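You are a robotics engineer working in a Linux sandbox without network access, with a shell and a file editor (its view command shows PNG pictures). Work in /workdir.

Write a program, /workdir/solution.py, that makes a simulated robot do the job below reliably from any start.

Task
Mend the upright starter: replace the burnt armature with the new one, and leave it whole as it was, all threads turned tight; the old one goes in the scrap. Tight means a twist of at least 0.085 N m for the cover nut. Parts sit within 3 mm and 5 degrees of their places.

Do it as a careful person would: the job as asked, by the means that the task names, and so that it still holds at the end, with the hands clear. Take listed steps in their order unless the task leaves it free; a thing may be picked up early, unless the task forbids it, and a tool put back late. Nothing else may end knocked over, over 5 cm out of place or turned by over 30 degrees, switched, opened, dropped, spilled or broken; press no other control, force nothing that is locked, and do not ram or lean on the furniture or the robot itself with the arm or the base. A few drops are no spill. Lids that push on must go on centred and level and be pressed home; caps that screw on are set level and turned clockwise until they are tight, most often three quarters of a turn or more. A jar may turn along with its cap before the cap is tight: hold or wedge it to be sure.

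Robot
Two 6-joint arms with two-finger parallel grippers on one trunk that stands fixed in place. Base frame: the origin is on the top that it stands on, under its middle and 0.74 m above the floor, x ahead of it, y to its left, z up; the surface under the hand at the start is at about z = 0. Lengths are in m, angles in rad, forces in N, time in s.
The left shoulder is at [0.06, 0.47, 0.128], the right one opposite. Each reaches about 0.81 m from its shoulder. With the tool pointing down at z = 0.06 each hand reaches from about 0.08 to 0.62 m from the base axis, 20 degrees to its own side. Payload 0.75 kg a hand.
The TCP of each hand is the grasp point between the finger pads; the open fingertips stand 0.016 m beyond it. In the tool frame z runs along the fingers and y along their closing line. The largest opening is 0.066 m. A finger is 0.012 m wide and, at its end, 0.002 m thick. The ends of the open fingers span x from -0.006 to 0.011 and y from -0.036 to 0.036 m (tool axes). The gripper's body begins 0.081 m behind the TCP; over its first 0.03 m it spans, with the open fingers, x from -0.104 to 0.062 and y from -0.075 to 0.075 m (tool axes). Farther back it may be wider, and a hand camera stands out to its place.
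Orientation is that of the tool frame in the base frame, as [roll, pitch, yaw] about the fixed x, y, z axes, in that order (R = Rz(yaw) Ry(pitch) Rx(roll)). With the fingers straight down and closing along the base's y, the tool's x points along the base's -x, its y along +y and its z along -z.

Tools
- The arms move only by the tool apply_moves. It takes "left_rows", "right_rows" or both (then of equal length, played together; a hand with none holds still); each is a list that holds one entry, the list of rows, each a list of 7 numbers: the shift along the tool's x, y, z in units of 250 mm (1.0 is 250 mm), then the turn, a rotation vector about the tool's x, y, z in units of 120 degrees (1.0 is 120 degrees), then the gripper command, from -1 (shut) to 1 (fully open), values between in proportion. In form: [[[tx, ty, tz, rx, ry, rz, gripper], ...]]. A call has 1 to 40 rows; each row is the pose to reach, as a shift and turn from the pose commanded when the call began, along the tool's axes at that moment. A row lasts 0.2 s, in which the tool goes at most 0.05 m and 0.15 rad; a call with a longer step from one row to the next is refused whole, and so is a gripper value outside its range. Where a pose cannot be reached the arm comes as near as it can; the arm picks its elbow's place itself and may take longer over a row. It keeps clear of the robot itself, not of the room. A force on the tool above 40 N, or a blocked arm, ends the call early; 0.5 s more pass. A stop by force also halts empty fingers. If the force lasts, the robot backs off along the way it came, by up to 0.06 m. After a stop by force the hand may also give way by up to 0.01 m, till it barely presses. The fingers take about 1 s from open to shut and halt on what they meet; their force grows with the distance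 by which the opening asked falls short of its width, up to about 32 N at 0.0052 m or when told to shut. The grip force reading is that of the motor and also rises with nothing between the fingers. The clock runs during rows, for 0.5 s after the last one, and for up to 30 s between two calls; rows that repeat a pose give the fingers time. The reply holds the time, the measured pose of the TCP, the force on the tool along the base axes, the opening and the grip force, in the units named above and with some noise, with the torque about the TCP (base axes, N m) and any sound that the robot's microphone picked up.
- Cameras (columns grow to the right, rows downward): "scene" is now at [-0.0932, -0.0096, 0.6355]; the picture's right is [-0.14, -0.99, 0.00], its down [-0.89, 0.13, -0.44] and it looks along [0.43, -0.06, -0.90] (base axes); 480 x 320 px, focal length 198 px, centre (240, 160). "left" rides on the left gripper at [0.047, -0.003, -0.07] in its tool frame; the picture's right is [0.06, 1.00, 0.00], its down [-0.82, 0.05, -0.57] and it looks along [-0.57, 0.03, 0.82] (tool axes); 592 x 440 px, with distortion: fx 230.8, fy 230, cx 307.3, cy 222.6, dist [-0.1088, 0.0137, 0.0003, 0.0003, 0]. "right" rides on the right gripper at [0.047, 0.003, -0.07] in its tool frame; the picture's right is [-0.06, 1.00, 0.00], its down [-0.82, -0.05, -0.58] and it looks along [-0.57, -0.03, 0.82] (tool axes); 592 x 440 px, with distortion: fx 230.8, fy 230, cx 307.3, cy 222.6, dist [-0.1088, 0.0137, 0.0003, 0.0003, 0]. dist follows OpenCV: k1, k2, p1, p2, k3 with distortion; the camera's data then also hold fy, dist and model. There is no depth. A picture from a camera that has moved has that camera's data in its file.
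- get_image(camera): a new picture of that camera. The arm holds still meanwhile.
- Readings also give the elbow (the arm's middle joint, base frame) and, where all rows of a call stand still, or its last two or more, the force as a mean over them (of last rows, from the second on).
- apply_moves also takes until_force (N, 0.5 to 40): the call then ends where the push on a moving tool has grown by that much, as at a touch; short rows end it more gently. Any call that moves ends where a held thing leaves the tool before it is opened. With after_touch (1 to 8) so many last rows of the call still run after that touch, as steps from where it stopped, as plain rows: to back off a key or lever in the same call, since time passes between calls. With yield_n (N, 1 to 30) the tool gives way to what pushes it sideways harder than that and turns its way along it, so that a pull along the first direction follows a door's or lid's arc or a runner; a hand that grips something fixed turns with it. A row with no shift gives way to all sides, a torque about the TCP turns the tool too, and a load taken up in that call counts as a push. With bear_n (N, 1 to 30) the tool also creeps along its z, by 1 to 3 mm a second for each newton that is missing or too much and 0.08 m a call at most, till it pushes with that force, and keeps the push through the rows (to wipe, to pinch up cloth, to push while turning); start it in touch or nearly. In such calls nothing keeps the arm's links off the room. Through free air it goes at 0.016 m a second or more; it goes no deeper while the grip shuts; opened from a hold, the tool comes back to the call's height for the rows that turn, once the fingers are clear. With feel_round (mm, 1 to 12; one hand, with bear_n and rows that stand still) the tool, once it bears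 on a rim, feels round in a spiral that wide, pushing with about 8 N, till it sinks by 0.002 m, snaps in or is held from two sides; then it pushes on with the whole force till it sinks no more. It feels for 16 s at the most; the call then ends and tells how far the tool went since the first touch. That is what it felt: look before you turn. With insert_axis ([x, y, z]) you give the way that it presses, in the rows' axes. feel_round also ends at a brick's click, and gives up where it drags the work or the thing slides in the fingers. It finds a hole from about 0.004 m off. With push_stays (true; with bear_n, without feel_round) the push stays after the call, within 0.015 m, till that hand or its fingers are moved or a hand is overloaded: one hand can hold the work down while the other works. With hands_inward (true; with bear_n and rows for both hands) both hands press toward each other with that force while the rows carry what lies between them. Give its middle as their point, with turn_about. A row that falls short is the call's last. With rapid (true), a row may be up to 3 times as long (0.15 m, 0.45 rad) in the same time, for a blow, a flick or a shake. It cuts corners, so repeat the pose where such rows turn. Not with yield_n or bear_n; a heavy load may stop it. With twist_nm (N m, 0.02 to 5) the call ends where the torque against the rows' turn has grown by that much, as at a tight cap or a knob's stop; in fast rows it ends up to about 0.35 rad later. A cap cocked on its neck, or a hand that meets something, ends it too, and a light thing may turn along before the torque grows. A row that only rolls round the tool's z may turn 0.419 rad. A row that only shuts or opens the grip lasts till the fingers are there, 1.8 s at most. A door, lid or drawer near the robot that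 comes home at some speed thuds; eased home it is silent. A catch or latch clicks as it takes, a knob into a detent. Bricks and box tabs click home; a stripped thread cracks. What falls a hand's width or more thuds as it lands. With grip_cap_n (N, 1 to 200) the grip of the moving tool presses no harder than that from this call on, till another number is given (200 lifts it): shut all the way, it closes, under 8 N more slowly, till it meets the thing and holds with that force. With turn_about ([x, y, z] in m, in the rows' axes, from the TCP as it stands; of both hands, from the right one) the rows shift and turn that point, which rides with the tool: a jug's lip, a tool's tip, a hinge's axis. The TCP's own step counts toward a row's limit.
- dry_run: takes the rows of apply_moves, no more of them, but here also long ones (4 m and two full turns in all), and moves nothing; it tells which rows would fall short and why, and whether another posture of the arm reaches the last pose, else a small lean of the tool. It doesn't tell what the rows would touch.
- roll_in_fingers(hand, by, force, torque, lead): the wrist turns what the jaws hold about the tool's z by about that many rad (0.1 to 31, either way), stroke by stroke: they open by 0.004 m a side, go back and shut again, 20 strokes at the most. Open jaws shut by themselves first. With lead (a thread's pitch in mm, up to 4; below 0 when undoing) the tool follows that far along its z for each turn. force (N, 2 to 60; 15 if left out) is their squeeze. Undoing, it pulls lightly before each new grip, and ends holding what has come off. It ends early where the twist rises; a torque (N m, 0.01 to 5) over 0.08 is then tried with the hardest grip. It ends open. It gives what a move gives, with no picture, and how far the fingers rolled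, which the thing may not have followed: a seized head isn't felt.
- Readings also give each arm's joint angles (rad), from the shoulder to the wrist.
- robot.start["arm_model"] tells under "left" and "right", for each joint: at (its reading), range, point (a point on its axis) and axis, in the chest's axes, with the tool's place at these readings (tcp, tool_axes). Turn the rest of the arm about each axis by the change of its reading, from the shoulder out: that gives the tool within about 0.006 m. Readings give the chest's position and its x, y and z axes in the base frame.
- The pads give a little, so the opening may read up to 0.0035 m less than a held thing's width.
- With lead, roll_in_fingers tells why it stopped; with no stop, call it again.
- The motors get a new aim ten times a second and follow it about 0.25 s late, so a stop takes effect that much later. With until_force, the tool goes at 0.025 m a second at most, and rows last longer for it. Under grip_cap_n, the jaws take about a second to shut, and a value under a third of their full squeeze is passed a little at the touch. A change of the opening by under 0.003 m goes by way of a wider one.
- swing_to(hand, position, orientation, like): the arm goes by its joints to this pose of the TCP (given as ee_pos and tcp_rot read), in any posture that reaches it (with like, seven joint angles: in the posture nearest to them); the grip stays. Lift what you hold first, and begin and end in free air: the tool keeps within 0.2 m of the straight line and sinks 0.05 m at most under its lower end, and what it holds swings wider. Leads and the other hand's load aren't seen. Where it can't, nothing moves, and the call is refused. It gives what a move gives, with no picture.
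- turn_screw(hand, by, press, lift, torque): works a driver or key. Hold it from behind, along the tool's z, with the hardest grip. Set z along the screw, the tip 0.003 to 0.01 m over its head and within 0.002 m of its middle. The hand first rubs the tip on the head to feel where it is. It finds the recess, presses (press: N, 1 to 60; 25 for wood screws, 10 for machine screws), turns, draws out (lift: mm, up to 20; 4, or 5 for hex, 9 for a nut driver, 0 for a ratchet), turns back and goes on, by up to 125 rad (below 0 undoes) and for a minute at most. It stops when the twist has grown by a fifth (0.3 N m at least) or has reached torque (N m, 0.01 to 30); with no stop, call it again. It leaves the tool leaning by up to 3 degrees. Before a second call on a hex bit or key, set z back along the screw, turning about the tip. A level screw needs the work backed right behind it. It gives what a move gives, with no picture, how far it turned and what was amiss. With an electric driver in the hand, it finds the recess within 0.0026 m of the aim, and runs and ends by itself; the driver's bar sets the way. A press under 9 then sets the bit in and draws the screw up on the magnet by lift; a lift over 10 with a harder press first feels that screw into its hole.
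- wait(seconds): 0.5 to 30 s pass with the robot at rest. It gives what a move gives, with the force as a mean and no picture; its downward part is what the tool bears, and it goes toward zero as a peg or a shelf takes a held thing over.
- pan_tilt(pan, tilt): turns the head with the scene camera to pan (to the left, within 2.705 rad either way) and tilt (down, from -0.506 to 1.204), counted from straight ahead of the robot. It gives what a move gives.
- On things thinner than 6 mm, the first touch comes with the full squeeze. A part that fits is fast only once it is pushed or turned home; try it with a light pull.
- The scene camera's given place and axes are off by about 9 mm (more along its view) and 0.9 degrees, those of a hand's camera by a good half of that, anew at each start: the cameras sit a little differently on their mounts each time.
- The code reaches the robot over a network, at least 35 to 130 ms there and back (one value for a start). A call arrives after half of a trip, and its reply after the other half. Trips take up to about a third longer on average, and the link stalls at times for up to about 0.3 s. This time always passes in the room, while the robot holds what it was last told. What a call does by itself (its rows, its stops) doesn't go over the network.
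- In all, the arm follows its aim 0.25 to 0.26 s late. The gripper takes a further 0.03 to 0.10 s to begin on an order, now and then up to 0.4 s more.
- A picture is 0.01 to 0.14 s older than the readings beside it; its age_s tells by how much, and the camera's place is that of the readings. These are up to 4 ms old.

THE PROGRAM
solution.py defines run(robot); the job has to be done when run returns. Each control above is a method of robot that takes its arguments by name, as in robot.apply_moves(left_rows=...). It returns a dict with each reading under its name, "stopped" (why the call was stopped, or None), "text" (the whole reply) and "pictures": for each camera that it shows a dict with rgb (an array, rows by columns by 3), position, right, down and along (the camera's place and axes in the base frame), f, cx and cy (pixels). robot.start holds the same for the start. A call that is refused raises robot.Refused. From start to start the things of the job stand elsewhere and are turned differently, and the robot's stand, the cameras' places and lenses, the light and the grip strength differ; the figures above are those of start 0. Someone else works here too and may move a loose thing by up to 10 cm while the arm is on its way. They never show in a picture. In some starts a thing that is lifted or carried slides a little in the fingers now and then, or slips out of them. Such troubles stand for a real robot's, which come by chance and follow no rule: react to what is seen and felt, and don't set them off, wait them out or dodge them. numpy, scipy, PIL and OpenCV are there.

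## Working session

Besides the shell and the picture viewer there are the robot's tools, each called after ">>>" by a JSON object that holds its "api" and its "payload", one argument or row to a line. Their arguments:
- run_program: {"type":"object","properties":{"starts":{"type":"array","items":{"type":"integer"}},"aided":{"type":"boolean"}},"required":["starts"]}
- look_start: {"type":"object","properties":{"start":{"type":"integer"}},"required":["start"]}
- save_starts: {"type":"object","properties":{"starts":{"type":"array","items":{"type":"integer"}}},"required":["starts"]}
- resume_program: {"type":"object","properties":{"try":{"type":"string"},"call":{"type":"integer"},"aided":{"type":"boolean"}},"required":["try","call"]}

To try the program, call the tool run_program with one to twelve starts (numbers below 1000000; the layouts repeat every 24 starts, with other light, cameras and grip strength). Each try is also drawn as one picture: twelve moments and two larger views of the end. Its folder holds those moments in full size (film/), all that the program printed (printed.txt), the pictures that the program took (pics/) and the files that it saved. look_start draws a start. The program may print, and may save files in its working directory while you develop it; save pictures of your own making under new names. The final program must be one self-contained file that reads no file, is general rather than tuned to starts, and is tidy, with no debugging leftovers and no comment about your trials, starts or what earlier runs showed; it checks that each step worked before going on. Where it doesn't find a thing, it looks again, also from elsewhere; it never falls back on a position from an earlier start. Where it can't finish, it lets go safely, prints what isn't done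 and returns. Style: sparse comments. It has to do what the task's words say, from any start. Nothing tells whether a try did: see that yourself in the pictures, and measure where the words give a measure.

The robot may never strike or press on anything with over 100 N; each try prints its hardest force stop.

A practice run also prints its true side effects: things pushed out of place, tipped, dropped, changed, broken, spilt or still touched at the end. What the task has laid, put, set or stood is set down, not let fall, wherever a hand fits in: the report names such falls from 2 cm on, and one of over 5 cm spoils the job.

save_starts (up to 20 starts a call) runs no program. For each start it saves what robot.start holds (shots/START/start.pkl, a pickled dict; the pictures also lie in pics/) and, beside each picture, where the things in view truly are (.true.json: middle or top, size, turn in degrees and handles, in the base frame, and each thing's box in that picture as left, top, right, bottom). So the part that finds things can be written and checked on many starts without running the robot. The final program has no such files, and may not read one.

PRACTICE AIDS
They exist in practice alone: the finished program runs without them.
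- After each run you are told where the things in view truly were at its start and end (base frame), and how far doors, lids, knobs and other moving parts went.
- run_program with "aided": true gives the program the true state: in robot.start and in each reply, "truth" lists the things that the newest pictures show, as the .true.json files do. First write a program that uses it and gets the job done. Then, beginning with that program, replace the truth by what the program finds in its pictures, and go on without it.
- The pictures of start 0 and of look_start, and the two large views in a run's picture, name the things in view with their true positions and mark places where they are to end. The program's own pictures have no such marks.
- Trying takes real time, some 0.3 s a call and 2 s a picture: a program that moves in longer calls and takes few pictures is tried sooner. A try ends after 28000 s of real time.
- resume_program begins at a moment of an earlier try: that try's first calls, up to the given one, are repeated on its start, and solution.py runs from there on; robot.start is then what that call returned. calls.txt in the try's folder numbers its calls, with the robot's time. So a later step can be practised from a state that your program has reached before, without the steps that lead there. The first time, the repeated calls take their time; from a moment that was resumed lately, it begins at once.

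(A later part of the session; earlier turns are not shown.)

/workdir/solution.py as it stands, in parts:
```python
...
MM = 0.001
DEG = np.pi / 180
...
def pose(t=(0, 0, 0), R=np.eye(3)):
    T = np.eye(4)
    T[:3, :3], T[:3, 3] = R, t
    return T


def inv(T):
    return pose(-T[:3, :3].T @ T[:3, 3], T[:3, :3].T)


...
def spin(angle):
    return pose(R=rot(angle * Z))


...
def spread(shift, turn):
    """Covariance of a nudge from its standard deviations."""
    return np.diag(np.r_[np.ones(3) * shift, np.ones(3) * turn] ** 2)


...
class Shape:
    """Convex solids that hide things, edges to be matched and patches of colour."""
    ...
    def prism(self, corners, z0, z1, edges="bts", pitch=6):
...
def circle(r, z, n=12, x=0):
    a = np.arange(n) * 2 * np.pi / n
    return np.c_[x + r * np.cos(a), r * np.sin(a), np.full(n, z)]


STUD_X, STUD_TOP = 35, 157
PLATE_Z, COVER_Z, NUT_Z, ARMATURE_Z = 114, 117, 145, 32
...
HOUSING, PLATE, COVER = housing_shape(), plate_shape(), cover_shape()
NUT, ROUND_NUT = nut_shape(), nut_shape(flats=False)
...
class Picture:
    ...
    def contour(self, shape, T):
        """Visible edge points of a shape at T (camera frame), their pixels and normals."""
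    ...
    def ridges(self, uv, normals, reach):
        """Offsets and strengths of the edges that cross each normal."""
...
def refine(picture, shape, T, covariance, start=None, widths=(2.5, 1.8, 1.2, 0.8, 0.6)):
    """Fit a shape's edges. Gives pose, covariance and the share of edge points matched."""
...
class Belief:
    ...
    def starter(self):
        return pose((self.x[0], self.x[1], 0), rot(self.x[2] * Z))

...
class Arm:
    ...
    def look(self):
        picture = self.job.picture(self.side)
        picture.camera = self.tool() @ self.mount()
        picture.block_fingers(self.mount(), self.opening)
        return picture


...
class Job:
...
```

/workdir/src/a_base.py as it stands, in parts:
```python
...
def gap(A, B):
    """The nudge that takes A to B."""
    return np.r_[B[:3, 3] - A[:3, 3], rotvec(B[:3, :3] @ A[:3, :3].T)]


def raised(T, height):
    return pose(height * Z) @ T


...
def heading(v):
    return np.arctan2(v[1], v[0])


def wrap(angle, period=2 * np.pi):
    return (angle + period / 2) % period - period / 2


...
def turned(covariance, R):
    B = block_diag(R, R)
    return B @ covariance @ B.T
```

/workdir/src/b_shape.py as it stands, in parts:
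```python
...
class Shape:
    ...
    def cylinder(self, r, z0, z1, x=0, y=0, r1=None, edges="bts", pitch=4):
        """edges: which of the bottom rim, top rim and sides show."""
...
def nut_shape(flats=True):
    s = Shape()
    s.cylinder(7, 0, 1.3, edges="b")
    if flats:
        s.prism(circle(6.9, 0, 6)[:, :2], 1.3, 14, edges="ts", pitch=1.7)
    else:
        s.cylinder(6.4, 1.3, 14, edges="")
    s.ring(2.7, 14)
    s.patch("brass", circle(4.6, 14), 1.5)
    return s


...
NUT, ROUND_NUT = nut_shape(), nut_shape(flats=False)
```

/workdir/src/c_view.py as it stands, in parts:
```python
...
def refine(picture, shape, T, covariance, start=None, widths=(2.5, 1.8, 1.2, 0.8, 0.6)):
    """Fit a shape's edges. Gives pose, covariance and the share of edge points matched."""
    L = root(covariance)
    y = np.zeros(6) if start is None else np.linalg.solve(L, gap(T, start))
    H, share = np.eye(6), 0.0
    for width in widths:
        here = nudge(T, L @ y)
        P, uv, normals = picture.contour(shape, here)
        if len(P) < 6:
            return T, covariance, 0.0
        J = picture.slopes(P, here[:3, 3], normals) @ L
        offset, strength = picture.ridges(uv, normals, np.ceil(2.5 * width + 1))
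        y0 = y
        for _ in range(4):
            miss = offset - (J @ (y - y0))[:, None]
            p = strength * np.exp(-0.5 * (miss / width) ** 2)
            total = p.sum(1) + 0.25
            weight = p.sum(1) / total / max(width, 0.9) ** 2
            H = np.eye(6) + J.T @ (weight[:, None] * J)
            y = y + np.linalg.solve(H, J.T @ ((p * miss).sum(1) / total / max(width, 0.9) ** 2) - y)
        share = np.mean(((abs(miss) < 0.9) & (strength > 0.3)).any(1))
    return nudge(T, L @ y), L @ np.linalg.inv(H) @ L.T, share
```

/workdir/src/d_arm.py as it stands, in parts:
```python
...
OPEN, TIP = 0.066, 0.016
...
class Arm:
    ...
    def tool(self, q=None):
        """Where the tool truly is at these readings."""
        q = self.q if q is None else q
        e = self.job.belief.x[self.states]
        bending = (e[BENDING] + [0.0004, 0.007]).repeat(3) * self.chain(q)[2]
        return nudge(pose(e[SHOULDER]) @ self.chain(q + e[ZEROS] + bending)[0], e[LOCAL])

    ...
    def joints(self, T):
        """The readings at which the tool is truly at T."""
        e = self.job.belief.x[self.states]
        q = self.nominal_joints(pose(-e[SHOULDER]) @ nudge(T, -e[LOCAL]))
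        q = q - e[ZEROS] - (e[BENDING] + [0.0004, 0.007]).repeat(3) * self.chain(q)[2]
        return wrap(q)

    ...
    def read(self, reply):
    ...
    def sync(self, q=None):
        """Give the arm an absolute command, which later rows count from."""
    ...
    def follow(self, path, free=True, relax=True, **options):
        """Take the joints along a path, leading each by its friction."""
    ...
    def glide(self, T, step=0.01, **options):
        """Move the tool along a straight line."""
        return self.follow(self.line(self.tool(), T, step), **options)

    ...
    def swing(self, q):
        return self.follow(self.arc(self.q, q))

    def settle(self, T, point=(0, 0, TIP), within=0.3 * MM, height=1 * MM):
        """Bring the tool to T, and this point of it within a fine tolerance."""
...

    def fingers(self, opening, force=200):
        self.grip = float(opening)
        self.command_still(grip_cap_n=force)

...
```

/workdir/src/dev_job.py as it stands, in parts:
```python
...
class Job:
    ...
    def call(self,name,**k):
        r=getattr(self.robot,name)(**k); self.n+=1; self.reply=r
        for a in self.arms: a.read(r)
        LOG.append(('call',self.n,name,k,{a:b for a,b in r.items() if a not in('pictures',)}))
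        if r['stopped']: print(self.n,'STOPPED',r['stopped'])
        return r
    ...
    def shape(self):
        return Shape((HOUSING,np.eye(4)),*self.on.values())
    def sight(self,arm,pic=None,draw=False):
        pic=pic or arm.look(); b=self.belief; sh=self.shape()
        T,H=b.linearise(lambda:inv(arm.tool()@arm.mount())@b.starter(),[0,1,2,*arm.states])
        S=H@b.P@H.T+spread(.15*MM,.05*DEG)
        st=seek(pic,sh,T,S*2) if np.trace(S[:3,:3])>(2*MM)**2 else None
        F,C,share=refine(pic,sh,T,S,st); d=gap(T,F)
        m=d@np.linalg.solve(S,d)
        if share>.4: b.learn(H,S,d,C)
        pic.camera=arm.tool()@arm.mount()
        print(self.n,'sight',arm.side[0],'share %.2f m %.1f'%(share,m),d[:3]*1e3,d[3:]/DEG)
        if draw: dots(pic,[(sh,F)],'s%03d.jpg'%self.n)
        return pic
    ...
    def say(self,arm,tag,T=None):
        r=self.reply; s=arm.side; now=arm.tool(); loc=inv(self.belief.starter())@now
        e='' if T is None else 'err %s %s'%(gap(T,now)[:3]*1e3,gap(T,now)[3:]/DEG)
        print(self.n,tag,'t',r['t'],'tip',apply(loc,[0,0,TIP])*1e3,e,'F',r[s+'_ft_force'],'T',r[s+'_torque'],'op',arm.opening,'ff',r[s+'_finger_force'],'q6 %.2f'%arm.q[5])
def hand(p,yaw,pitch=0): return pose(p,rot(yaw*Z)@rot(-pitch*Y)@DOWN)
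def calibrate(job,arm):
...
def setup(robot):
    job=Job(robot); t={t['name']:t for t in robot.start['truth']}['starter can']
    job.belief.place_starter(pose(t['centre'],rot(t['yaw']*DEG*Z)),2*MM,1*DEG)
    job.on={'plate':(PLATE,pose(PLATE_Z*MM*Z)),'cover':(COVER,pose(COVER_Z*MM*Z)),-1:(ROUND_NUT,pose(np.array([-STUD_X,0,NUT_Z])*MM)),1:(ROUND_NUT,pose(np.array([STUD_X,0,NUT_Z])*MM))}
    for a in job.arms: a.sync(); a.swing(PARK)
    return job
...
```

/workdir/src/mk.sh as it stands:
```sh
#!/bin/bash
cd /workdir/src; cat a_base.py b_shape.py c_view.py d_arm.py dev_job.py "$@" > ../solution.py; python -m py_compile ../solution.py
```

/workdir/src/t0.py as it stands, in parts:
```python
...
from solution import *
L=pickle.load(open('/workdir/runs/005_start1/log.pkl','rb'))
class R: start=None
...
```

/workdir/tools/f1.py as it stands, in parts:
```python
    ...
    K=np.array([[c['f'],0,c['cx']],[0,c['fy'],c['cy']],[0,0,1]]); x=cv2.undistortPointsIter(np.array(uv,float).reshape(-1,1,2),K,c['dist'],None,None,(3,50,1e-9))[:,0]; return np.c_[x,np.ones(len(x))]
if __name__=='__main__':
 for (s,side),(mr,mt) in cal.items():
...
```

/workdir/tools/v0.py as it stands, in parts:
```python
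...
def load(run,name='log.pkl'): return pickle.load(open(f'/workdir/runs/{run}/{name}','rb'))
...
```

>>> {"api": "run_program", "payload": {
  "starts": [0],
  "aided": true
}}

```text
start 0: the program ran to its end; ended at 258 s after 38 calls; force stops 0; side effects: st cap is still touched; picture: runs/006_start0/film.png
truly, at the start (base frame, m): starter housing middle [0.208, 0.123, 0.079], turned -69.0 degrees; starter can middle [0.208, 0.123, 0.086], turned -69.0 degrees; new armature middle [0.35, 0.058, 0.018], turned 170.0 degrees; brush plate middle [0.208, 0.123, 0.118], turned -69.0 degrees; starter end cover middle [0.208, 0.123, 0.134], turned -69.0 degrees; cover nut middle [0.196, 0.155, 0.152], turned -69.0 degrees; cover nut middle [0.221, 0.09, 0.152], turned -69.0 degrees; scrap top [0.275, -0.336, 0.004], turned -81.0 degrees; armature block middle [0.193, -0.132, 0.02], turned -69.0 degrees; starter leaflet middle [0.48, 0.024, 0.133], turned -89.0 degrees; pressure plate middle [0.363, 0.435, 0.032], turned -80.0 degrees; steel plate middle [0.223, 0.435, 0.021], turned -94.0 degrees; scrap tray middle [0.275, -0.336, 0.018], turned -81.0 degrees; ribbed plate rest middle [0.293, 0.505, 0.01], turned -90.0 degrees
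truly, at the end (base frame, m): starter housing middle [0.208, 0.123, 0.079], turned -69.0 degrees; starter can middle [0.208, 0.123, 0.086], turned -69.0 degrees; new armature middle [0.35, 0.058, 0.018], turned 170.0 degrees; brush plate middle [0.208, 0.123, 0.118], turned -69.0 degrees; starter end cover middle [0.208, 0.123, 0.134], turned -69.0 degrees; cover nut middle [0.196, 0.155, 0.152], turned -9.0 degrees; scrap top [0.275, -0.336, 0.004], turned -81.0 degrees; steel plate middle [0.223, 0.435, 0.021], turned -94.0 degrees; starter leaflet middle [0.48, 0.024, 0.133], turned -89.0 degrees; armature block middle [0.193, -0.132, 0.02], turned -69.0 degrees; pressure plate middle [0.363, 0.435, 0.032], turned -80.0 degrees; scrap tray middle [0.275, -0.336, 0.018], turned -81.0 degrees; ribbed plate rest middle [0.293, 0.505, 0.01], turned -90.0 degrees; steel plate middle [0.223, 0.575, 0.021], turned -83.0 degrees
.0 tip [-34.85  -0.02 148.81] err [ 0.08 -0.1   0.81] [-0.17  0.16  0.02] F [-0.1, -0.6, -1.0] T [0.14, -0.02, 0.03] op 0.0299 ff 0.0 q6 0.12
31 shut t 64.5 tip [-35.72   0.11 148.88] err [-0.1   0.7   0.88] [0.03 0.25 0.04] F [-1.7, 3.6, 0.1] T [-0.1, -0.14, 0.07] op 0.0113 ff 31.9 q6 0.12
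t: 126.8
left_ee_pos: [0.1839, 0.1435, 0.1606]
left_tcp_rot: [3.131, -0.061, -1.77]
left_ft_force: [-4.2, 1.5, 4.1]
left_mean force: [-3.17, 1.36, 4.8]
left_torque: [0.09, -0.02, -0.06]
left_opening: 0.0655
left_finger_force: 0.0
left_joint angles: [1.183, -0.038, 0.0, 1.845, 0.044, 1.288, 2.543]
left_elbow: [0.0779, 0.4259, 0.4298]
right_ee_pos: [0.325, -0.4439, 0.364]
right_tcp_rot: [-3.14, 0.12, -3.044]
right_ft_force: [0.5, 0.1, -0.7]
right_mean force: [0.16, -0.05, 0.2]
right_torque: [0.01,
33 rolled t 126.8 tip [-32.73  -5.2  145.64] err [-3.65 -3.86 -2.36] [  1.12   1.36 139.02] F [-4.2, 1.5, 4.1] T [0.09, -0.02, -0.06] op 0.0655 ff 0.0 q6 2.54
[([0.196, 0.155, 0.152], -14.0), ([0.221, 0.09, 0.152], -69.0)]
t: 202.4
left_ee_pos: [0.192, 0.1444, 0.1419]
left_tcp_rot: [3.105, -0.035, -1.229]
left_ft_force: [-1.6, 4.8, 0.1]
left_mean force: [-0.79, 4.74, 0.05]
left_torque: [-0.08, -0.11, 0.09]
left_opening: 0.0658
left_finger_force: 0.2
left_joint angles: [1.164, -0.007, 0.0, 1.873, 0.04, 1.243, 3.063]
left_elbow: [0.083, 0.417, 0.428]
right_ee_pos: [0.325, -0.4439, 0.3641]
right_tcp_rot: [-3.14, 0.12, -3.044]
right_ft_force: [-0.1, 0.2, 0.1]
right_mean force: [-0.1, 0.1, 0.09]
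right_torque: [-0.05, -
35 rolled t 202.4 tip [-30.77   2.36 127.16] err [  4.12  -3.05 -20.85] [  1.85   0.08 169.94] F [-1.6, 4.8, 0.1] T [-0.08, -0.11, 0.09] op 0.0658 ff 0.2 q6 3.06
[([0.196, 0.155, 0.152], -9.0), ([0.221, 0.09, 0.152], -69.0)]
37 STOPPED the grip shut on nothing
t: 257.9
left_ee_pos: [0.1945, 0.1516, 0.1327]
left_tcp_rot: [3.115, -0.028, -1.51]
left_ft_force: [0.9, 5.3, 6.5]
left_mean force: [-0.44, 7.42, 3.82]
left_torque: [0.14, 0.1, 0.27]
left_opening: 0.022
left_finger_force: 17.9
left_joint angles: [1.15, -0.005, 0.0, 1.902, 0.037, 1.229, 2.77]
left_elbow: [0.0839, 0.4168, 0.4278]
right_ee_pos: [0.325, -0.4439, 0.3641]
right_tcp_rot: [-3.14, 0.12, -3.044]
right_ft_force: [-0.4, 0.0, -0.4]
right_mean force: [0.13, 0.1, -0.12]
right_torque: [0.02, 0.
37 rolled t 257.9 tip [-36.67   7.35 118.28] err [  6.6    4.02 -29.73] [  2.26  -0.85 153.86] F [0.9, 5.3, 6.5] T [0.14, 0.1, 0.27] op 0.022 ff 17.9 q6 2.77
[([0.196, 0.155, 0.152], -9.0), ([0.221, 0.09, 0.152], -69.0)]
```

```bash
cd /workdir/runs/006_start0; head -42 printed.txt | cut -c1-220; ls; cat calls.txt | cut -c1-200 | tail -12; python - <<'E'
import pickle
L=pickle.load(open('log.pkl','rb'))
for e in L:
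    if e[0]=='call' and e[2]=='roll_in_fingers': print(e[4]['text'][-700:]); print([k for k in e[4]])
E
```

```text
6 sight l share 0.83 m 3.4 [-19.75  11.96   3.35] [-1.96  0.13 -1.62]
8 sight l share 0.78 m 5.0 [-4.18 -4.39  0.29] [ 0.83 -0.37  0.22]
10 sight l share 0.84 m 3.2 [2.26 2.99 1.3 ] [-0.19 -0.06 -0.38]
13 sight l share 0.82 m 1.4 [ 0.43  0.57 -0.26] [0.01 0.07 0.08]
13 fingers share 0.97 m 0.8 [ 0.27  0.11 -0.16] [ 0.05 -0.02 -0.17]
15 sight l share 0.87 m 1.0 [-0.22 -0.05 -0.21] [ 0.11 -0.01 -0.05]
17 sight l share 0.85 m 0.6 [-0.4  -0.01  0.17] [-0.03 -0.04 -0.07]
zeros [-0.48 -0.5   0.03 -1.16  2.83 -0.65] mount [-0.52  4.69  7.22] [0.19 0.29 0.35] [ 0.3  -0.26  0.08] base [ 3.59 -2.92 -0.76] starter [206.4 124.3 -68. ]
21 above t 51.8 tip [-35.17  -0.08 170.64] err [-0.12  0.03 -0.36] [ 0.36  0.06 -0.09] F [-0.4, 1.1, -0.9] T [-0.05, -0.07, 0.05] op 0.0299 ff 0.1 q6 0.02
21 settled t 51.8 tip [-35.17  -0.08 170.64] err [-0.12  0.03 -0.36] [ 0.36  0.06 -0.09] F [-0.4, 1.1, -0.9] T [-0.05, -0.07, 0.05] op 0.0299 ff 0.1 q6 0.02
22 sight l share 0.83 m 1.5 [ 0.64 -0.17 -0.02] [ 0.04  0.04 -0.04]
22 fingers share 1.00 m 1.0 [ 0.03 -0.16 -0.17] [-0.04 -0.06 -0.14]
[(np.float64(0.65), 7), (np.float64(0.61), 9), (np.float64(0.6), 25), (np.float64(0.59), 28), (np.float64(0.63), 43), (np.float64(0.6), 54)]
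27 settled t 59.5 tip [-34.74  -0.02 163.27] err [ 0.12 -0.19  0.27] [-0.2   0.14  0.18] F [0.3, -1.4, -0.3] T [0.11, -0.06, 0.09] op 0.0299 ff 0.0 q6 0.12
28 down t 61.5 tip [-34.51   0.61 148.48] err [ 0.75 -0.16  0.48] [-0.24  0.    0.11] F [-0.1, 1.4, -1.8] T [-0.1, -0.09, 0.03] op 0.0299 ff 0.0 q6 0.12
29 settled t 63.0 tip [-34.85  -0.02 148.81] err [ 0.08 -0.1   0.81] [-0.17  0.16  0.02] F [-0.1, -0.6, -1.0] T [0.14, -0.02, 0.03] op 0.0299 ff 0.0 q6 0.12
31 shut t 64.5 tip [-35.72   0.11 148.88] err [-0.1   0.7   0.88] [0.03 0.25 0.04] F [-1.7, 3.6, 0.1] T [-0.1, -0.14, 0.07] op 0.0113 ff 31.9 q6 0.12
t: 126.8
left_ee_pos: [0.1839, 0.1435, 0.1606]
left_tcp_rot: [3.131, -0.061, -1.77]
left_ft_force: [-4.2, 1.5, 4.1]
left_mean force: [-3.17, 1.36, 4.8]
left_torque: [0.09, -0.02, -0.06]
left_opening: 0.0655
left_finger_force: 0.0
left_joint angles: [1.183, -0.038, 0.0, 1.845, 0.044, 1.288, 2.543]
left_elbow: [0.0779, 0.4259, 0.4298]
right_ee_pos: [0.325, -0.4439, 0.364]
right_tcp_rot: [-3.14, 0.12, -3.044]
right_ft_force: [0.5, 0.1, -0.7]
right_mean force: [0.16, -0.05, 0.2]
right_torque: [0.01,
33 rolled t 126.8 tip [-32.73  -5.2  145.64] err [-3.65 -3.86 -2.36] [  1.12   1.36 139.02] F [-4.2, 1.5, 4.1] T [0.09, -0.02, -0.06] op 0.0655 ff 0.0 q6 2.54
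[([0.196, 0.155, 0.152], -14.0), ([0.221, 0.09, 0.152], -69.0)]
t: 202.4
left_ee_pos: [0.192, 0.1444, 0.1419]
left_tcp_rot: [3.105, -0.035, -1.229]
left_ft_force: [-1.6, 4.8, 0.1]
left_mean force: [-0.79, 4.74, 0.05]
left_torque: [-0.08, -0.11, 0.09]
left_opening: 0.0658
left_finger_force: 0.2
calls.txt
f013.jpg
f022.jpg
film
film.png
log.pkl
nut.jpg
pics
printed.txt
s006.jpg
s022.jpg
solution.py
27 59.5 s apply_moves
28 61.5 s apply_moves
29 63.0 s apply_moves
30 63.1 s get_image
31 64.5 s apply_moves
32 64.6 s get_image
33 126.8 s roll_in_fingers
34 127.0 s get_image
35 202.4 s roll_in_fingers
36 202.5 s get_image
37 257.9 s roll_in_fingers
38 258.0 s get_image
rce: [-3.17, 1.36, 4.8]
left_torque: [0.09, -0.02, -0.06]
left_opening: 0.0655
left_finger_force: 0.0
left_joint angles: [1.183, -0.038, 0.0, 1.845, 0.044, 1.288, 2.543]
left_elbow: [0.0779, 0.4259, 0.4298]
right_ee_pos: [0.325, -0.4439, 0.364]
right_tcp_rot: [-3.14, 0.12, -3.044]
right_ft_force: [0.5, 0.1, -0.7]
right_mean force: [0.16, -0.05, 0.2]
right_torque: [0.01, -0.02, 0.0]
right_opening: 0.0661
right_finger_force: 0.2
right_joint angles: [0.099, -0.29, 0.0, 1.412, -0.003, 1.897, 0.0]
right_elbow: [0.0319, -0.473, 0.433]
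chest position: [-0.0, 0.0, 0.1279]
chest axes: [[1.0, 0.0, 0.0], [0.0, 1.0, 0.0], [0.0, 0.0, 1.0]]
head pan, tilt: [-0.143, 1.119]
fingers rolled: -1.553
strokes: 3
['stopped', 'text', 't', 'left_ee_pos', 'left_tcp_rot', 'left_ft_force', 'left_mean force', 'left_torque', 'left_opening', 'left_finger_force', 'left_joint angles', 'left_elbow', 'right_ee_pos', 'right_tcp_rot', 'right_ft_force', 'right_mean force', 'right_torque', 'right_opening', 'right_finger_force', 'right_joint angles', 'right_elbow', 'chest position', 'chest axes', 'head pan, tilt', 'fingers rolled', 'strokes', 'truth']
orce: [-0.79, 4.74, 0.05]
left_torque: [-0.08, -0.11, 0.09]
left_opening: 0.0658
left_finger_force: 0.2
left_joint angles: [1.164, -0.007, 0.0, 1.873, 0.04, 1.243, 3.063]
left_elbow: [0.083, 0.417, 0.428]
right_ee_pos: [0.325, -0.4439, 0.3641]
right_tcp_rot: [-3.14, 0.12, -3.044]
right_ft_force: [-0.1, 0.2, 0.1]
right_mean force: [-0.1, 0.1, 0.09]
right_torque: [-0.05, -0.03, 0.03]
right_opening: 0.0661
right_finger_force: 0.0
right_joint angles: [0.101, -0.29, 0.0, 1.412, -0.003, 1.897, 0.0]
right_elbow: [0.0319, -0.473, 0.433]
chest position: [-0.0, 0.0, 0.1279]
chest axes: [[1.0, 0.0, 0.0], [0.0, 1.0, 0.0], [0.0, 0.0, 1.0]]
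head pan, tilt: [-0.143, 1.119]
fingers rolled: -0.017
strokes: 2
['stopped', 'text', 't', 'left_ee_pos', 'left_tcp_rot', 'left_ft_force', 'left_mean force', 'left_torque', 'left_opening', 'left_finger_force', 'left_joint angles', 'left_elbow', 'right_ee_pos', 'right_tcp_rot', 'right_ft_force', 'right_mean force', 'right_torque', 'right_opening', 'right_finger_force', 'right_joint angles', 'right_elbow', 'chest position', 'chest axes', 'head pan, tilt', 'fingers rolled', 'strokes', 'truth']
torque: [0.14, 0.1, 0.27]
left_opening: 0.022
left_finger_force: 17.9
left_joint angles: [1.15, -0.005, 0.0, 1.902, 0.037, 1.229, 2.77]
left_elbow: [0.0839, 0.4168, 0.4278]
right_ee_pos: [0.325, -0.4439, 0.3641]
right_tcp_rot: [-3.14, 0.12, -3.044]
right_ft_force: [-0.4, 0.0, -0.4]
right_mean force: [0.13, 0.1, -0.12]
right_torque: [0.02, 0.02, 0.0]
right_opening: 0.0661
right_finger_force: 0.0
right_joint angles: [0.101, -0.29, 0.0, 1.412, -0.003, 1.897, 0.002]
right_elbow: [0.0319, -0.473, 0.433]
chest position: [-0.0, 0.0, 0.1279]
chest axes: [[1.0, 0.0, 0.0], [0.0, 1.0, 0.0], [0.0, 0.0, 1.0]]
head pan, tilt: [-0.143, 1.119]
fingers rolled: 0.0
strokes: 0
stopped: the grip shut on nothing
['stopped', 'text', 't', 'left_ee_pos', 'left_tcp_rot', 'left_ft_force', 'left_mean force', 'left_torque', 'left_opening', 'left_finger_force', 'left_joint angles', 'left_elbow', 'right_ee_pos', 'right_tcp_rot', 'right_ft_force', 'right_mean force', 'right_torque', 'right_opening', 'right_finger_force', 'right_joint angles', 'right_elbow', 'chest position', 'chest axes', 'head pan, tilt', 'fingers rolled', 'strokes', 'truth']
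```

View /workdir/runs/006_start0/film.png

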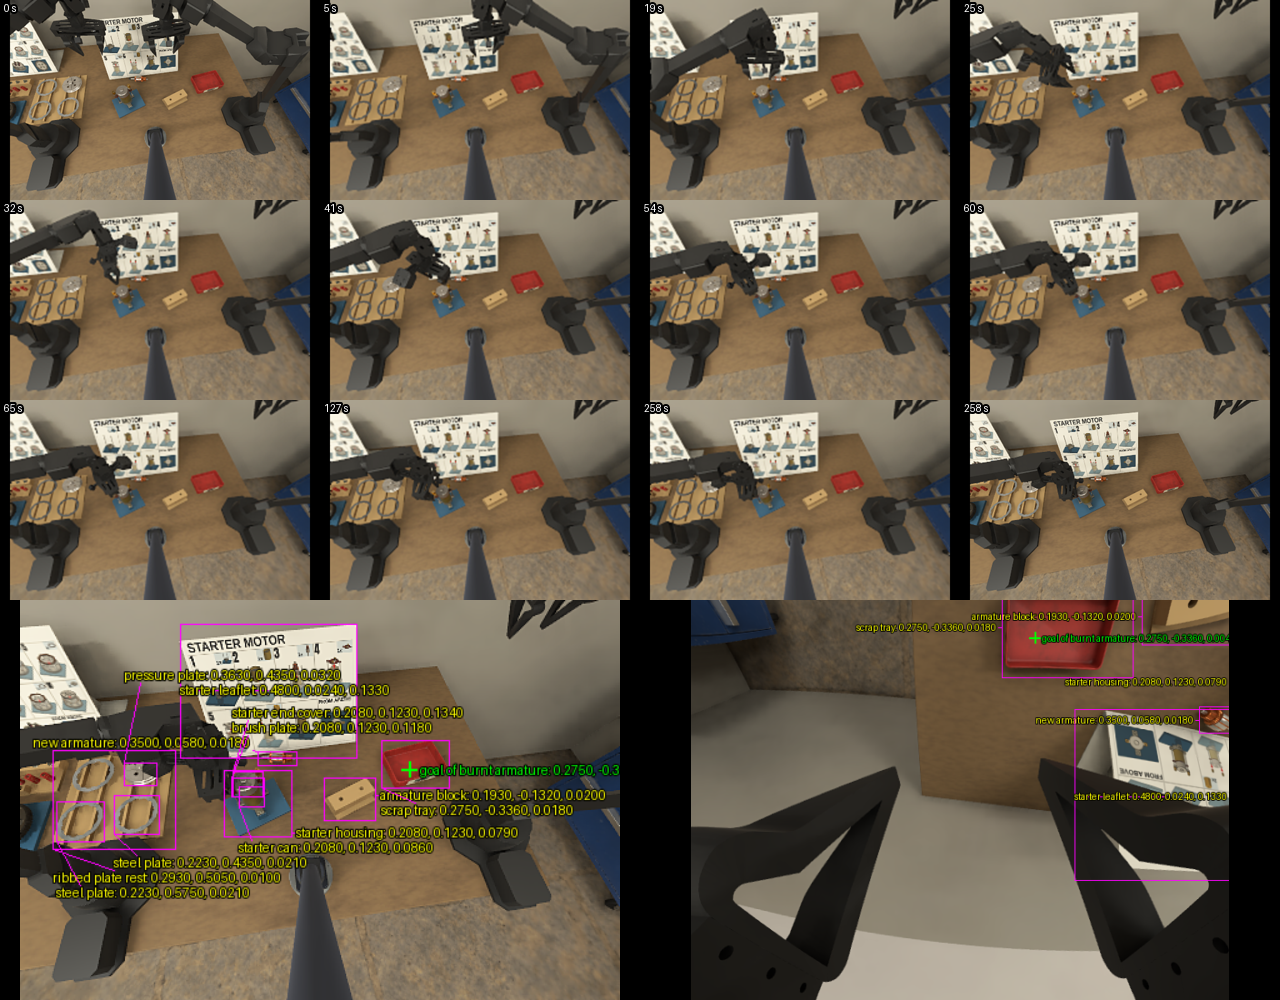

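```bash
cd /workdir/runs/006_start0; ls pics | grep png | tr '\n' ' '; python - <<'E'
import cv2,numpy as np
a=cv2.imread('nut.jpg')[::-1,::-1][330:930,620:1220][::-1,::-1]
ims=[a]+[cv2.resize(cv2.imread(f)[130:330,207:407],None,fx=3,fy=3,interpolation=cv2.INTER_CUBIC)[::-1,::-1] for f in('pics/022_left.png','pics/030_left.png','pics/032_left.png','pics/034_left.png')]
ims.append(cv2.imread('s022.jpg')[::-1,::-1][60:660,314:914][::-1,::-1])
cv2.imwrite('/workdir/tmp/a.png',np.vstack([np.hstack(ims[:3]),np.hstack(ims[3:])]))
E
```

```text
000_left.png 000_right.png 000_scene.png 008_left.png 011_left.png 014_left.png 018_left.png 020_left.png 023_left.png 029_left.png 039_left.png 042_left.png 045_left.png 048_left.png 051_left.png [ WARN:0@0.033] global loadsave.cpp:275 findDecoder imread_('pics/022_left.png'): can't open/read file: check file path/integrity
Traceback (most recent call last):
  File "<stdin>", line 3, in <module>
TypeError: 'NoneType' object is not subscriptable
```

View /workdir/tmp/a.png

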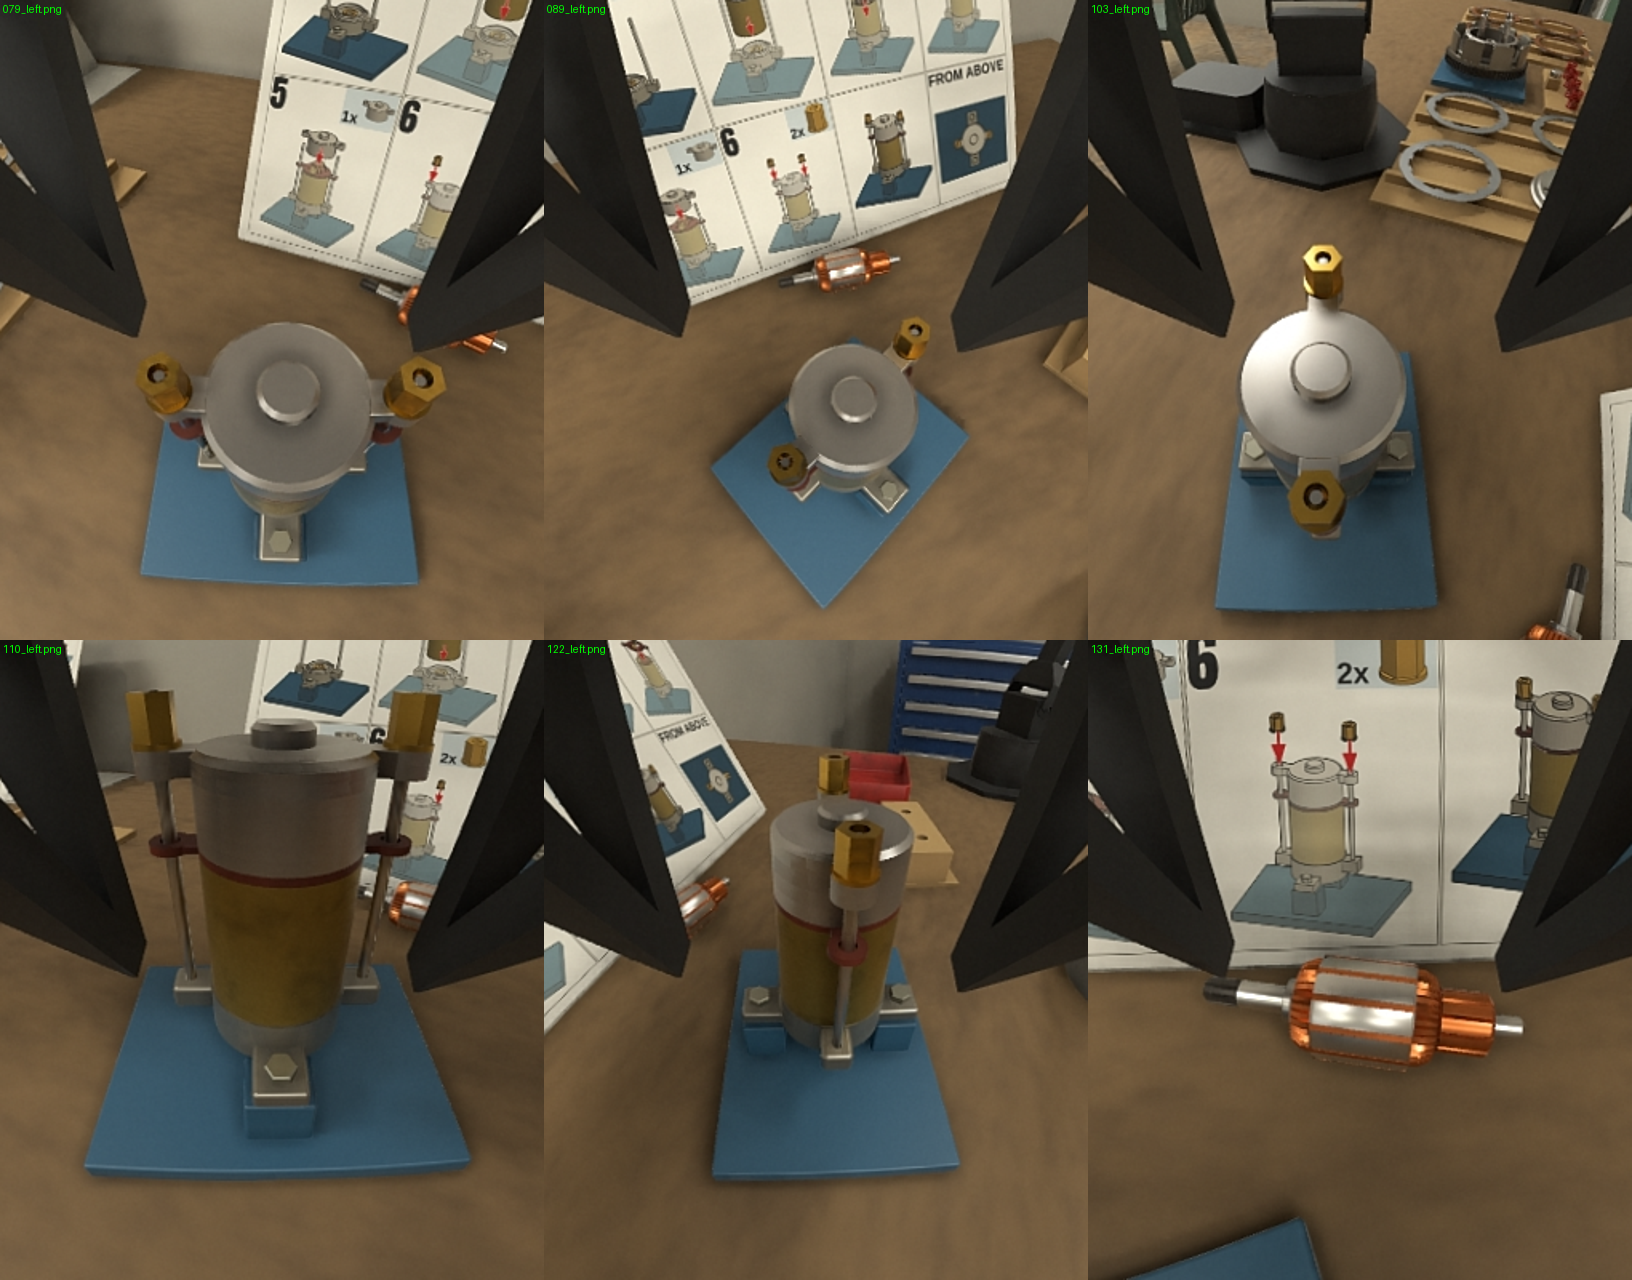

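```bash
cd /workdir; cat > src/util.py <<'E'
import sys,glob,pickle,os,cv2,numpy as np
sys.path.insert(0,'/workdir')
def rundir(r): return sorted(glob.glob(f'/workdir/runs/{r}*'))[0]
def log(r): return pickle.load(open(rundir(r)+'/log.pkl','rb'))
def pics(r):
    P=[e for e in log(r) if e[0]=='pic']; F=[f for f in sorted(glob.glob(rundir(r)+'/pics/*.png'),key=lambda f:int(os.path.basename(f).split('_')[0])) if not os.path.basename(f).startswith('000')]
    F=F[len(F)-len(P):]
    return {e[1]:(f,e) for e,f in zip(P,F)}
def data(f,e): d=dict(e[3]); d['rgb']=cv2.imread(f)[...,::-1].copy(); return d
def tile(ims,cols,fn='/workdir/tmp/a.png'):
    h=max(i.shape[0] for i in ims); w=max(i.shape[1] for i in ims); W=np.zeros(((len(ims)+cols-1)//cols*h,cols*w,3),np.uint8)
    for k,i in enumerate(ims): W[k//cols*h:k//cols*h+i.shape[0],k%cols*w:k%cols*w+i.shape[1]]=i
    cv2.imwrite(fn,W)
def label(im,t):
    im=np.ascontiguousarray(im); cv2.putText(im,str(t),(3,14),0,.5,(0,255,0),1); return im
if __name__=='__main__':
    # util.py run cols scale crop|- n n n ...
    if os.path.exists('/workdir/tmp/a.png'): os.remove('/workdir/tmp/a.png')
    r,cols,s,c=sys.argv[1:5]; P=pics(r); ims=[]
    for n in (sys.argv[5:] or P):
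        f,e=P[int(n)]; im=cv2.imread(f)
        if c!='-': x0,y0,x1,y1=map(int,c.split(',')); im=im[y0:y1,x0:x1]
        im=cv2.resize(im,None,fx=float(s),fy=float(s),interpolation=cv2.INTER_CUBIC if float(s)>1 else cv2.INTER_AREA)
        ims.append(label(im if e[2]=='scene' else im[::-1,::-1],n))
    tile(ims,int(cols))
E
python src/util.py 006 4 2.4 227,130,387,310 22 30 32 34
```

```text
(no output)
```

View /workdir/tmp/a.png

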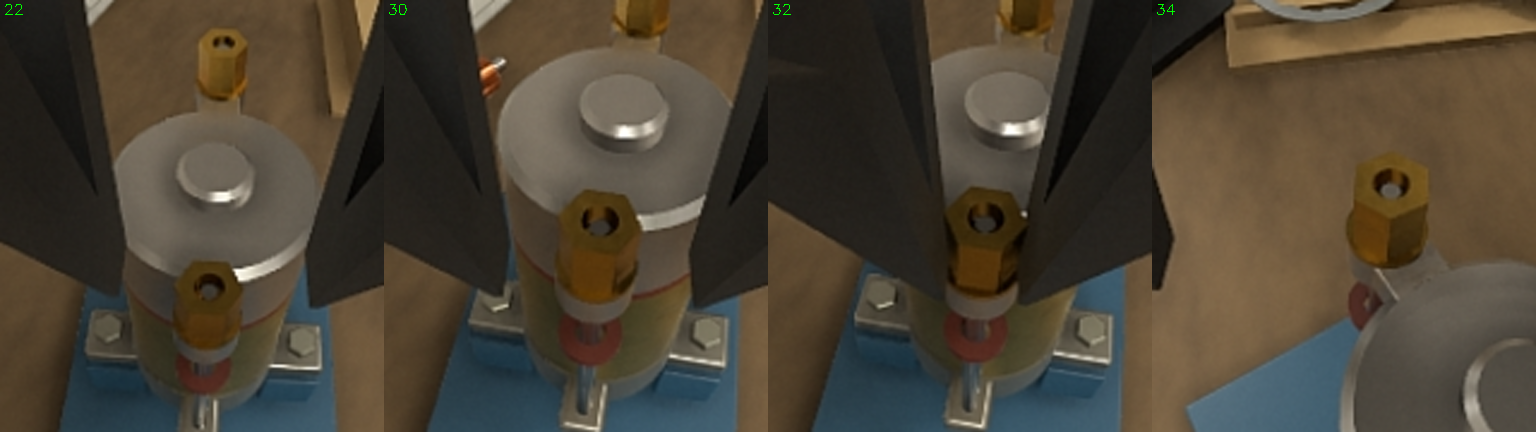

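```bash
cd /workdir/src; cat > t1.py <<'E'
from util import *
from solution import *
class Rb: pass
def replay(r):
    L=log(r); rb=Rb(); rb.start=[e for e in L if e[0]=='call'][0][4]; job=Job(rb); P=pics(r)
    job.on={'plate':(PLATE,pose(PLATE_Z*MM*Z)),'cover':(COVER,pose(COVER_Z*MM*Z)),-1:(ROUND_NUT,pose(np.array([-STUD_X,0,NUT_Z])*MM)),1:(ROUND_NUT,pose(np.array([STUD_X,0,NUT_Z])*MM))}
    def at(n):
        f,e=P[n]; job.belief.x=e[5].copy(); job.n=n
        for a,(q,o) in zip(job.arms,e[6]): a.q=q; a.opening=o
        job.picture=lambda cam:Picture(data(f,e)); A=job.arms[e[2]=='right']; return A,A.look()
    return job,at
if __name__=='__main__':
  job,at=replay('006')
  for n in (15,17,22,30,32):
    A,pic=at(n); T=inv(pic.camera)@job.belief.starter(); T,C,sh=refine(pic,job.shape(),T,spread(1*MM,.3*DEG))
    for k in(-1,1):
      out=[]
      for r in (5.8,6.1,6.35,6.6,6.9):
        row=[]
        for a in (0,30):
            s=Shape(); s.prism(circle(r,0,6)[:,:2],1.3,14,edges='t',pitch=1.2); N=T@pose(np.array([k*35,0,145])*MM)@spin(a*DEG)
            F,C,sh=refine(pic,s,N,spread(.3*MM,.1*DEG),widths=(1,.7,.5)); P,uv,nr=pic.contour(s,F)
            if len(P)<6: continue
            o,st=pic.ridges(uv,nr,2); row.append((st*np.exp(-.5*(o/.5)**2)).max(1).mean())
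        out.append(row)
      print(n,k,np.array(out).T.ravel())
E
python t1.py
```

```text
15 -1 [0.42 0.86 0.99 1.   0.73 0.42 1.14 1.55 1.34 0.7 ]
15 1 [0.32 0.76 0.9  0.98 0.98 0.37 0.93 1.43 1.58 1.15]
17 -1 [0.31 0.76 0.96 1.03 0.97 0.32 0.89 1.41 1.56 1.1 ]
17 1 [0.3  0.58 0.61 0.76 0.7  0.54 0.9  1.42 1.2  0.59]
22 -1 [0.34 0.38 0.39 0.33 0.43 0.47 0.61 0.85 0.73 0.61]
22 1 [0.44 0.59 0.66 0.72 0.75 0.57 0.85 1.09 1.08 0.79]
30 -1 [0.27 0.31 0.41 0.41 0.37 0.53 0.66 0.91 0.77 0.6 ]
30 1 [0.48 0.75 0.83 0.89 0.78 0.64 1.1  1.29 1.14 0.78]
32 -1 [0.35 0.3  0.52 0.5  0.36 0.71 0.81 1.18 0.76 0.72]
32 1 [0.49 0.75 0.85 0.87 0.75 0.64 1.02 1.24 1.11 0.75]
```

```bash
cd /workdir/src; python - <<'E'
s=open('b_shape.py').read()
s=s.replace('s.prism(circle(6.9, 0, 6)[:, :2], 1.3, 14, edges="ts", pitch=1.7)','s.prism(circle(6.35, 0, 6)[:, :2], 1.3, 14, edges="t", pitch=1.2)').replace('s.cylinder(6.4, 1.3, 14, edges="")','s.cylinder(5.9, 1.3, 14, edges="")')
open('b_shape.py','w').write(s)
s=open('c_view.py').read()
s=s.replace("share = np.mean(((abs(miss) < 0.9) & (strength > 0.3)).any(1))","share = np.mean((strength.clip(0, 1) * np.exp(-0.5 * (miss / 0.6) ** 2)).max(1))").replace("the share of edge points matched","how well they match, from 0 to 1")
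open('c_view.py','w').write(s)
s=open('d_arm.py').read()
s=s.replace('''    def fingers(self''','''    def roll(self, angle, step=0.4, **options):
        """Turn the last joint alone, clockwise as the tool sees it."""
        n = int(abs(angle) / step) + 1
        rows = [[0, 0, 0, 0, 0, angle * min(i + 1, n) / n / (120 * DEG), 2 * self.grip / OPEN - 1] for i in range(n + 1)]
        reply = self.job.call("apply_moves", **{f"{self.side}_rows": [rows]}, **options)
        self.command = self.command @ spin(angle)
        if reply["stopped"]:
            self.sync()
        return reply["stopped"]

    def fingers(self''')
open('d_arm.py','w').write(s)
s=open('dev_job.py').read()
s=s.replace("if share>.4: b.learn","if share>.3: b.learn")
s+='''
def flats(job,pic,nut):
    res=[]
    for a in np.arange(0,60,6)*DEG:
        F,C,sh=refine(pic,NUT,inv(pic.camera)@nut@spin(a),turned(spread([.4*MM]*3,[.1*DEG,.1*DEG,2*DEG]),pic.camera[:3,:3].T),widths=(1,.7,.5)); res.append((sh,heading((pic.camera@F)[:3,0])))
    print('flats',np.array(res)[:,0]); return max(res)[1]
def nuts(job): return [(t['centre'],t['yaw'],t['tilt']) for t in job.truth if t['name']=='cover nut']
'''
open('dev_job.py','w').write(s)
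E
cat > e2.py <<'E'
def main(robot):
    job=setup(robot); A=job.arms[0]; calibrate(job,A)
    S=job.belief.starter(); k=-1; nut=S@pose(np.array([k*STUD_X,0,NUT_Z])*MM); az=heading(nut[:3,3]-A.shoulder)
    A.fingers(.024)
    T=hand(nut[:3,3]+Z*(.014+.006+TIP),az-2.6); A.swing(A.joints(raised(T,.02))); A.glide(T); A.settle(T)
    pic=job.sight(A); S=job.belief.starter(); nut=S@pose(np.array([k*STUD_X,0,NUT_Z])*MM)
    yaw=az-2.45+wrap(flats(job,pic,nut)-az+2.45,np.pi/3); z=0
    for i in range(9):
        T=hand(nut[:3,3]+Z*(.003+z+TIP),yaw); A.glide(T,step=.004); A.settle(T); job.say(A,'settled',T)
        A.fingers(0); job.say(A,'shut',T)
        if i==0:
            for j in range(3): A.roll(-np.pi/18); job.say(A,'r',T)
            A.roll(-4.5*np.pi/3)
        else: A.roll(-5*np.pi/3)
        job.say(A,'rolled',T); A.look(); print(nuts(job))
        U=A.tool(); A.glide(raised(U,.003),free=False,relax=False); job.say(A,'pulled',U)
        if gap(U,A.tool())[2]>.002:
            A.glide(raised(U,.02),step=.003); job.say(A,'pulled more',U); A.look(); print(nuts(job)); break
        A.follow([A.q],free=False); A.fingers(.024); A.look(); print(nuts(job)); z=min(t[0][2] for t in nuts(job) if t[0][1]>.13)-.152
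        A.roll(5*np.pi/3)
E
./mk.sh e2.py
```

```text
(no output)
```

>>> {"api": "run_program", "payload": {
  "starts": [0],
  "aided": true
}}

```text
start 0: the program ran to its end; ended at 252 s after 160 calls; force stops 0; side effects: st nut0 is still touched; picture: runs/007_start0/film.png
truly, at the start (base frame, m): starter housing middle [0.208, 0.123, 0.079], turned -69.0 degrees; starter can middle [0.208, 0.123, 0.086], turned -69.0 degrees; new armature middle [0.35, 0.058, 0.018], turned 170.0 degrees; brush plate middle [0.208, 0.123, 0.118], turned -69.0 degrees; starter end cover middle [0.208, 0.123, 0.134], turned -69.0 degrees; cover nut middle [0.196, 0.155, 0.152], turned -69.0 degrees; cover nut middle [0.221, 0.09, 0.152], turned -69.0 degrees; scrap top [0.275, -0.336, 0.004], turned -81.0 degrees; armature block middle [0.193, -0.132, 0.02], turned -69.0 degrees; starter leaflet middle [0.48, 0.024, 0.133], turned -89.0 degrees; pressure plate middle [0.363, 0.435, 0.032], turned -80.0 degrees; steel plate middle [0.223, 0.435, 0.021], turned -94.0 degrees; scrap tray middle [0.275, -0.336, 0.018], turned -81.0 degrees; ribbed plate rest middle [0.293, 0.505, 0.01], turned -90.0 degrees
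truly, at the end (base frame, m): starter housing middle [0.208, 0.123, 0.079], turned -69.0 degrees; starter can middle [0.208, 0.123, 0.086], turned -69.0 degrees; new armature middle [0.35, 0.058, 0.018], turned 170.0 degrees; brush plate middle [0.208, 0.123, 0.118], turned -69.0 degrees; starter end cover middle [0.209, 0.123, 0.134], turned -69.0 degrees; cover nut middle [0.196, 0.155, 0.175], turned 171.0 degrees; cover nut middle [0.221, 0.09, 0.152], turned -69.0 degrees; scrap top [0.275, -0.336, 0.004], turned -81.0 degrees; starter leaflet middle [0.48, 0.024, 0.133], turned -89.0 degrees; steel plate middle [0.223, 0.435, 0.021], turned -94.0 degrees; armature block middle [0.193, -0.132, 0.02], turned -69.0 degrees; pressure plate middle [0.363, 0.435, 0.032], turned -80.0 degrees; scrap tray middle [0.275, -0.336, 0.018], turned -81.0 degrees; ribbed plate rest middle [0.293, 0.505, 0.01], turned -90.0 degrees
-10.0, 0), ([0.221, 0.09, 0.152], -69.0, 0)]
121 settled t 193.8 tip [-33.99   0.13 151.33] err [ 0.51 -0.8   0.33] [-0.32  0.02 -0.09] F [0.7, -1.6, -0.1] T [-0.07, -0.03, 0.03] op 0.0241 ff 0.0 q6 -2.62
122 shut t 195.3 tip [-34.2    0.87 151.37] err [ 1.1  -0.35  0.37] [-0.22 -0.04 -0.07] F [0.3, -2.5, 0.0] T [0.08, 0.02, 0.0] op 0.0099 ff 32.0 q6 -2.62
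123 rolled t 198.9 tip [-34.36  -0.16 151.94] err [ 0.11 -0.56  0.94] [ -0.34  -0.13 -60.99] F [-1.2, 0.1, 0.9] T [0.0, -0.15, -0.14] op 0.0099 ff 31.9 q6 2.60
[([0.196, 0.156, 0.156], -71.0, 0), ([0.221, 0.09, 0.152], -69.0, 0)]
125 pulled t 200.2 tip [-34.04  -0.2  152.04] err [ 0.08 -0.32  0.09] [0.03 0.01 0.08] F [-2.0, 3.2, -12.1] T [-0.34, -0.01, 0.03] op 0.0099 ff 32.6 q6 2.60
[([0.196, 0.156, 0.156], -71.0, 0), ([0.221, 0.09, 0.152], -69.0, 0)]
138 settled t 219.5 tip [-34.93  -0.5  152.12] err [-0.4  -0.23  0.12] [-0.08  0.15  0.01] F [-2.4, 1.6, -0.5] T [-0.09, -0.06, 0.01] op 0.0241 ff 0.0 q6 -2.62
139 shut t 220.9 tip [-34.91   0.61 152.24] err [0.56 0.13 0.24] [ 0.06 -0.14 -0.08] F [1.4, 0.3, 0.7] T [0.0, 0.1, -0.04] op 0.0099 ff 32.0 q6 -2.62
140 rolled t 224.6 tip [-34.95   0.28 152.82] err [0.25 0.08 0.82] [ -0.01  -0.11 -60.13] F [0.5, 1.4, 0.2] T [-0.11, 0.04, -0.16] op 0.0099 ff 31.2 q6 2.62
[([0.196, 0.155, 0.156], -130.0, 0), ([0.221, 0.09, 0.152], -69.0, 0)]
142 pulled t 225.9 tip [-35.02   0.3  153.09] err [-0.    0.05  0.27] [ 0.08  0.01 -0.01] F [-2.0, 3.4, -16.1] T [-0.38, -0.08, 0.02] op 0.0099 ff 32.3 q6 2.62
[([0.196, 0.156, 0.156], -130.0, 0), ([0.221, 0.09, 0.152], -69.0, 0)]
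154 settled t 243.7 tip [-35.15   0.1  152.66] err [0.06 0.18 0.66] [-0.01  0.1  -0.05] F [-0.5, 0.9, -0.5] T [0.1, 0.09, -0.1] op 0.0241 ff 0.0 q6 -2.62
155 shut t 244.9 tip [-35.49   0.4  152.65] err [0.21 0.57 0.65] [0.11 0.1  0.04] F [0.3, 0.8, -0.1] T [0.07, -0.09, -0.09] op 0.0101 ff 31.6 q6 -2.62
156 rolled t 248.5 tip [-35.24   0.91 152.99] err [0.77 0.54 0.99] [  0.04   0.09 -59.96] F [-0.8, 3.4, 0.1] T [-0.09, -0.01, -0.08] op 0.0101 ff 32.5 q6 2.62
[([0.196, 0.156, 0.157], 171.0, 0), ([0.221, 0.09, 0.152], -69.0, 0)]
158 pulled t 249.8 tip [-35.28   0.92 156.54] err [0.01 0.02 3.55] [0.09 0.06 0.02] F [-1.2, 2.1, -5.2] T [-0.14, 0.04, 0.03] op 0.0101 ff 32.1 q6 2.61
159 pulled more t 252.2 tip [-35.09   0.85 171.49] err [ 0.01 -0.23 18.5 ] [0.23 0.04 0.07] F [0.7, -2.1, -0.5] T [0.1, 0.08, -0.07] op 0.0101 ff 31.3 q6 2.62
[([0.196, 0.155, 0.175], 171.0, 0), ([0.221, 0.09, 0.152], -69.0, 0)]
```

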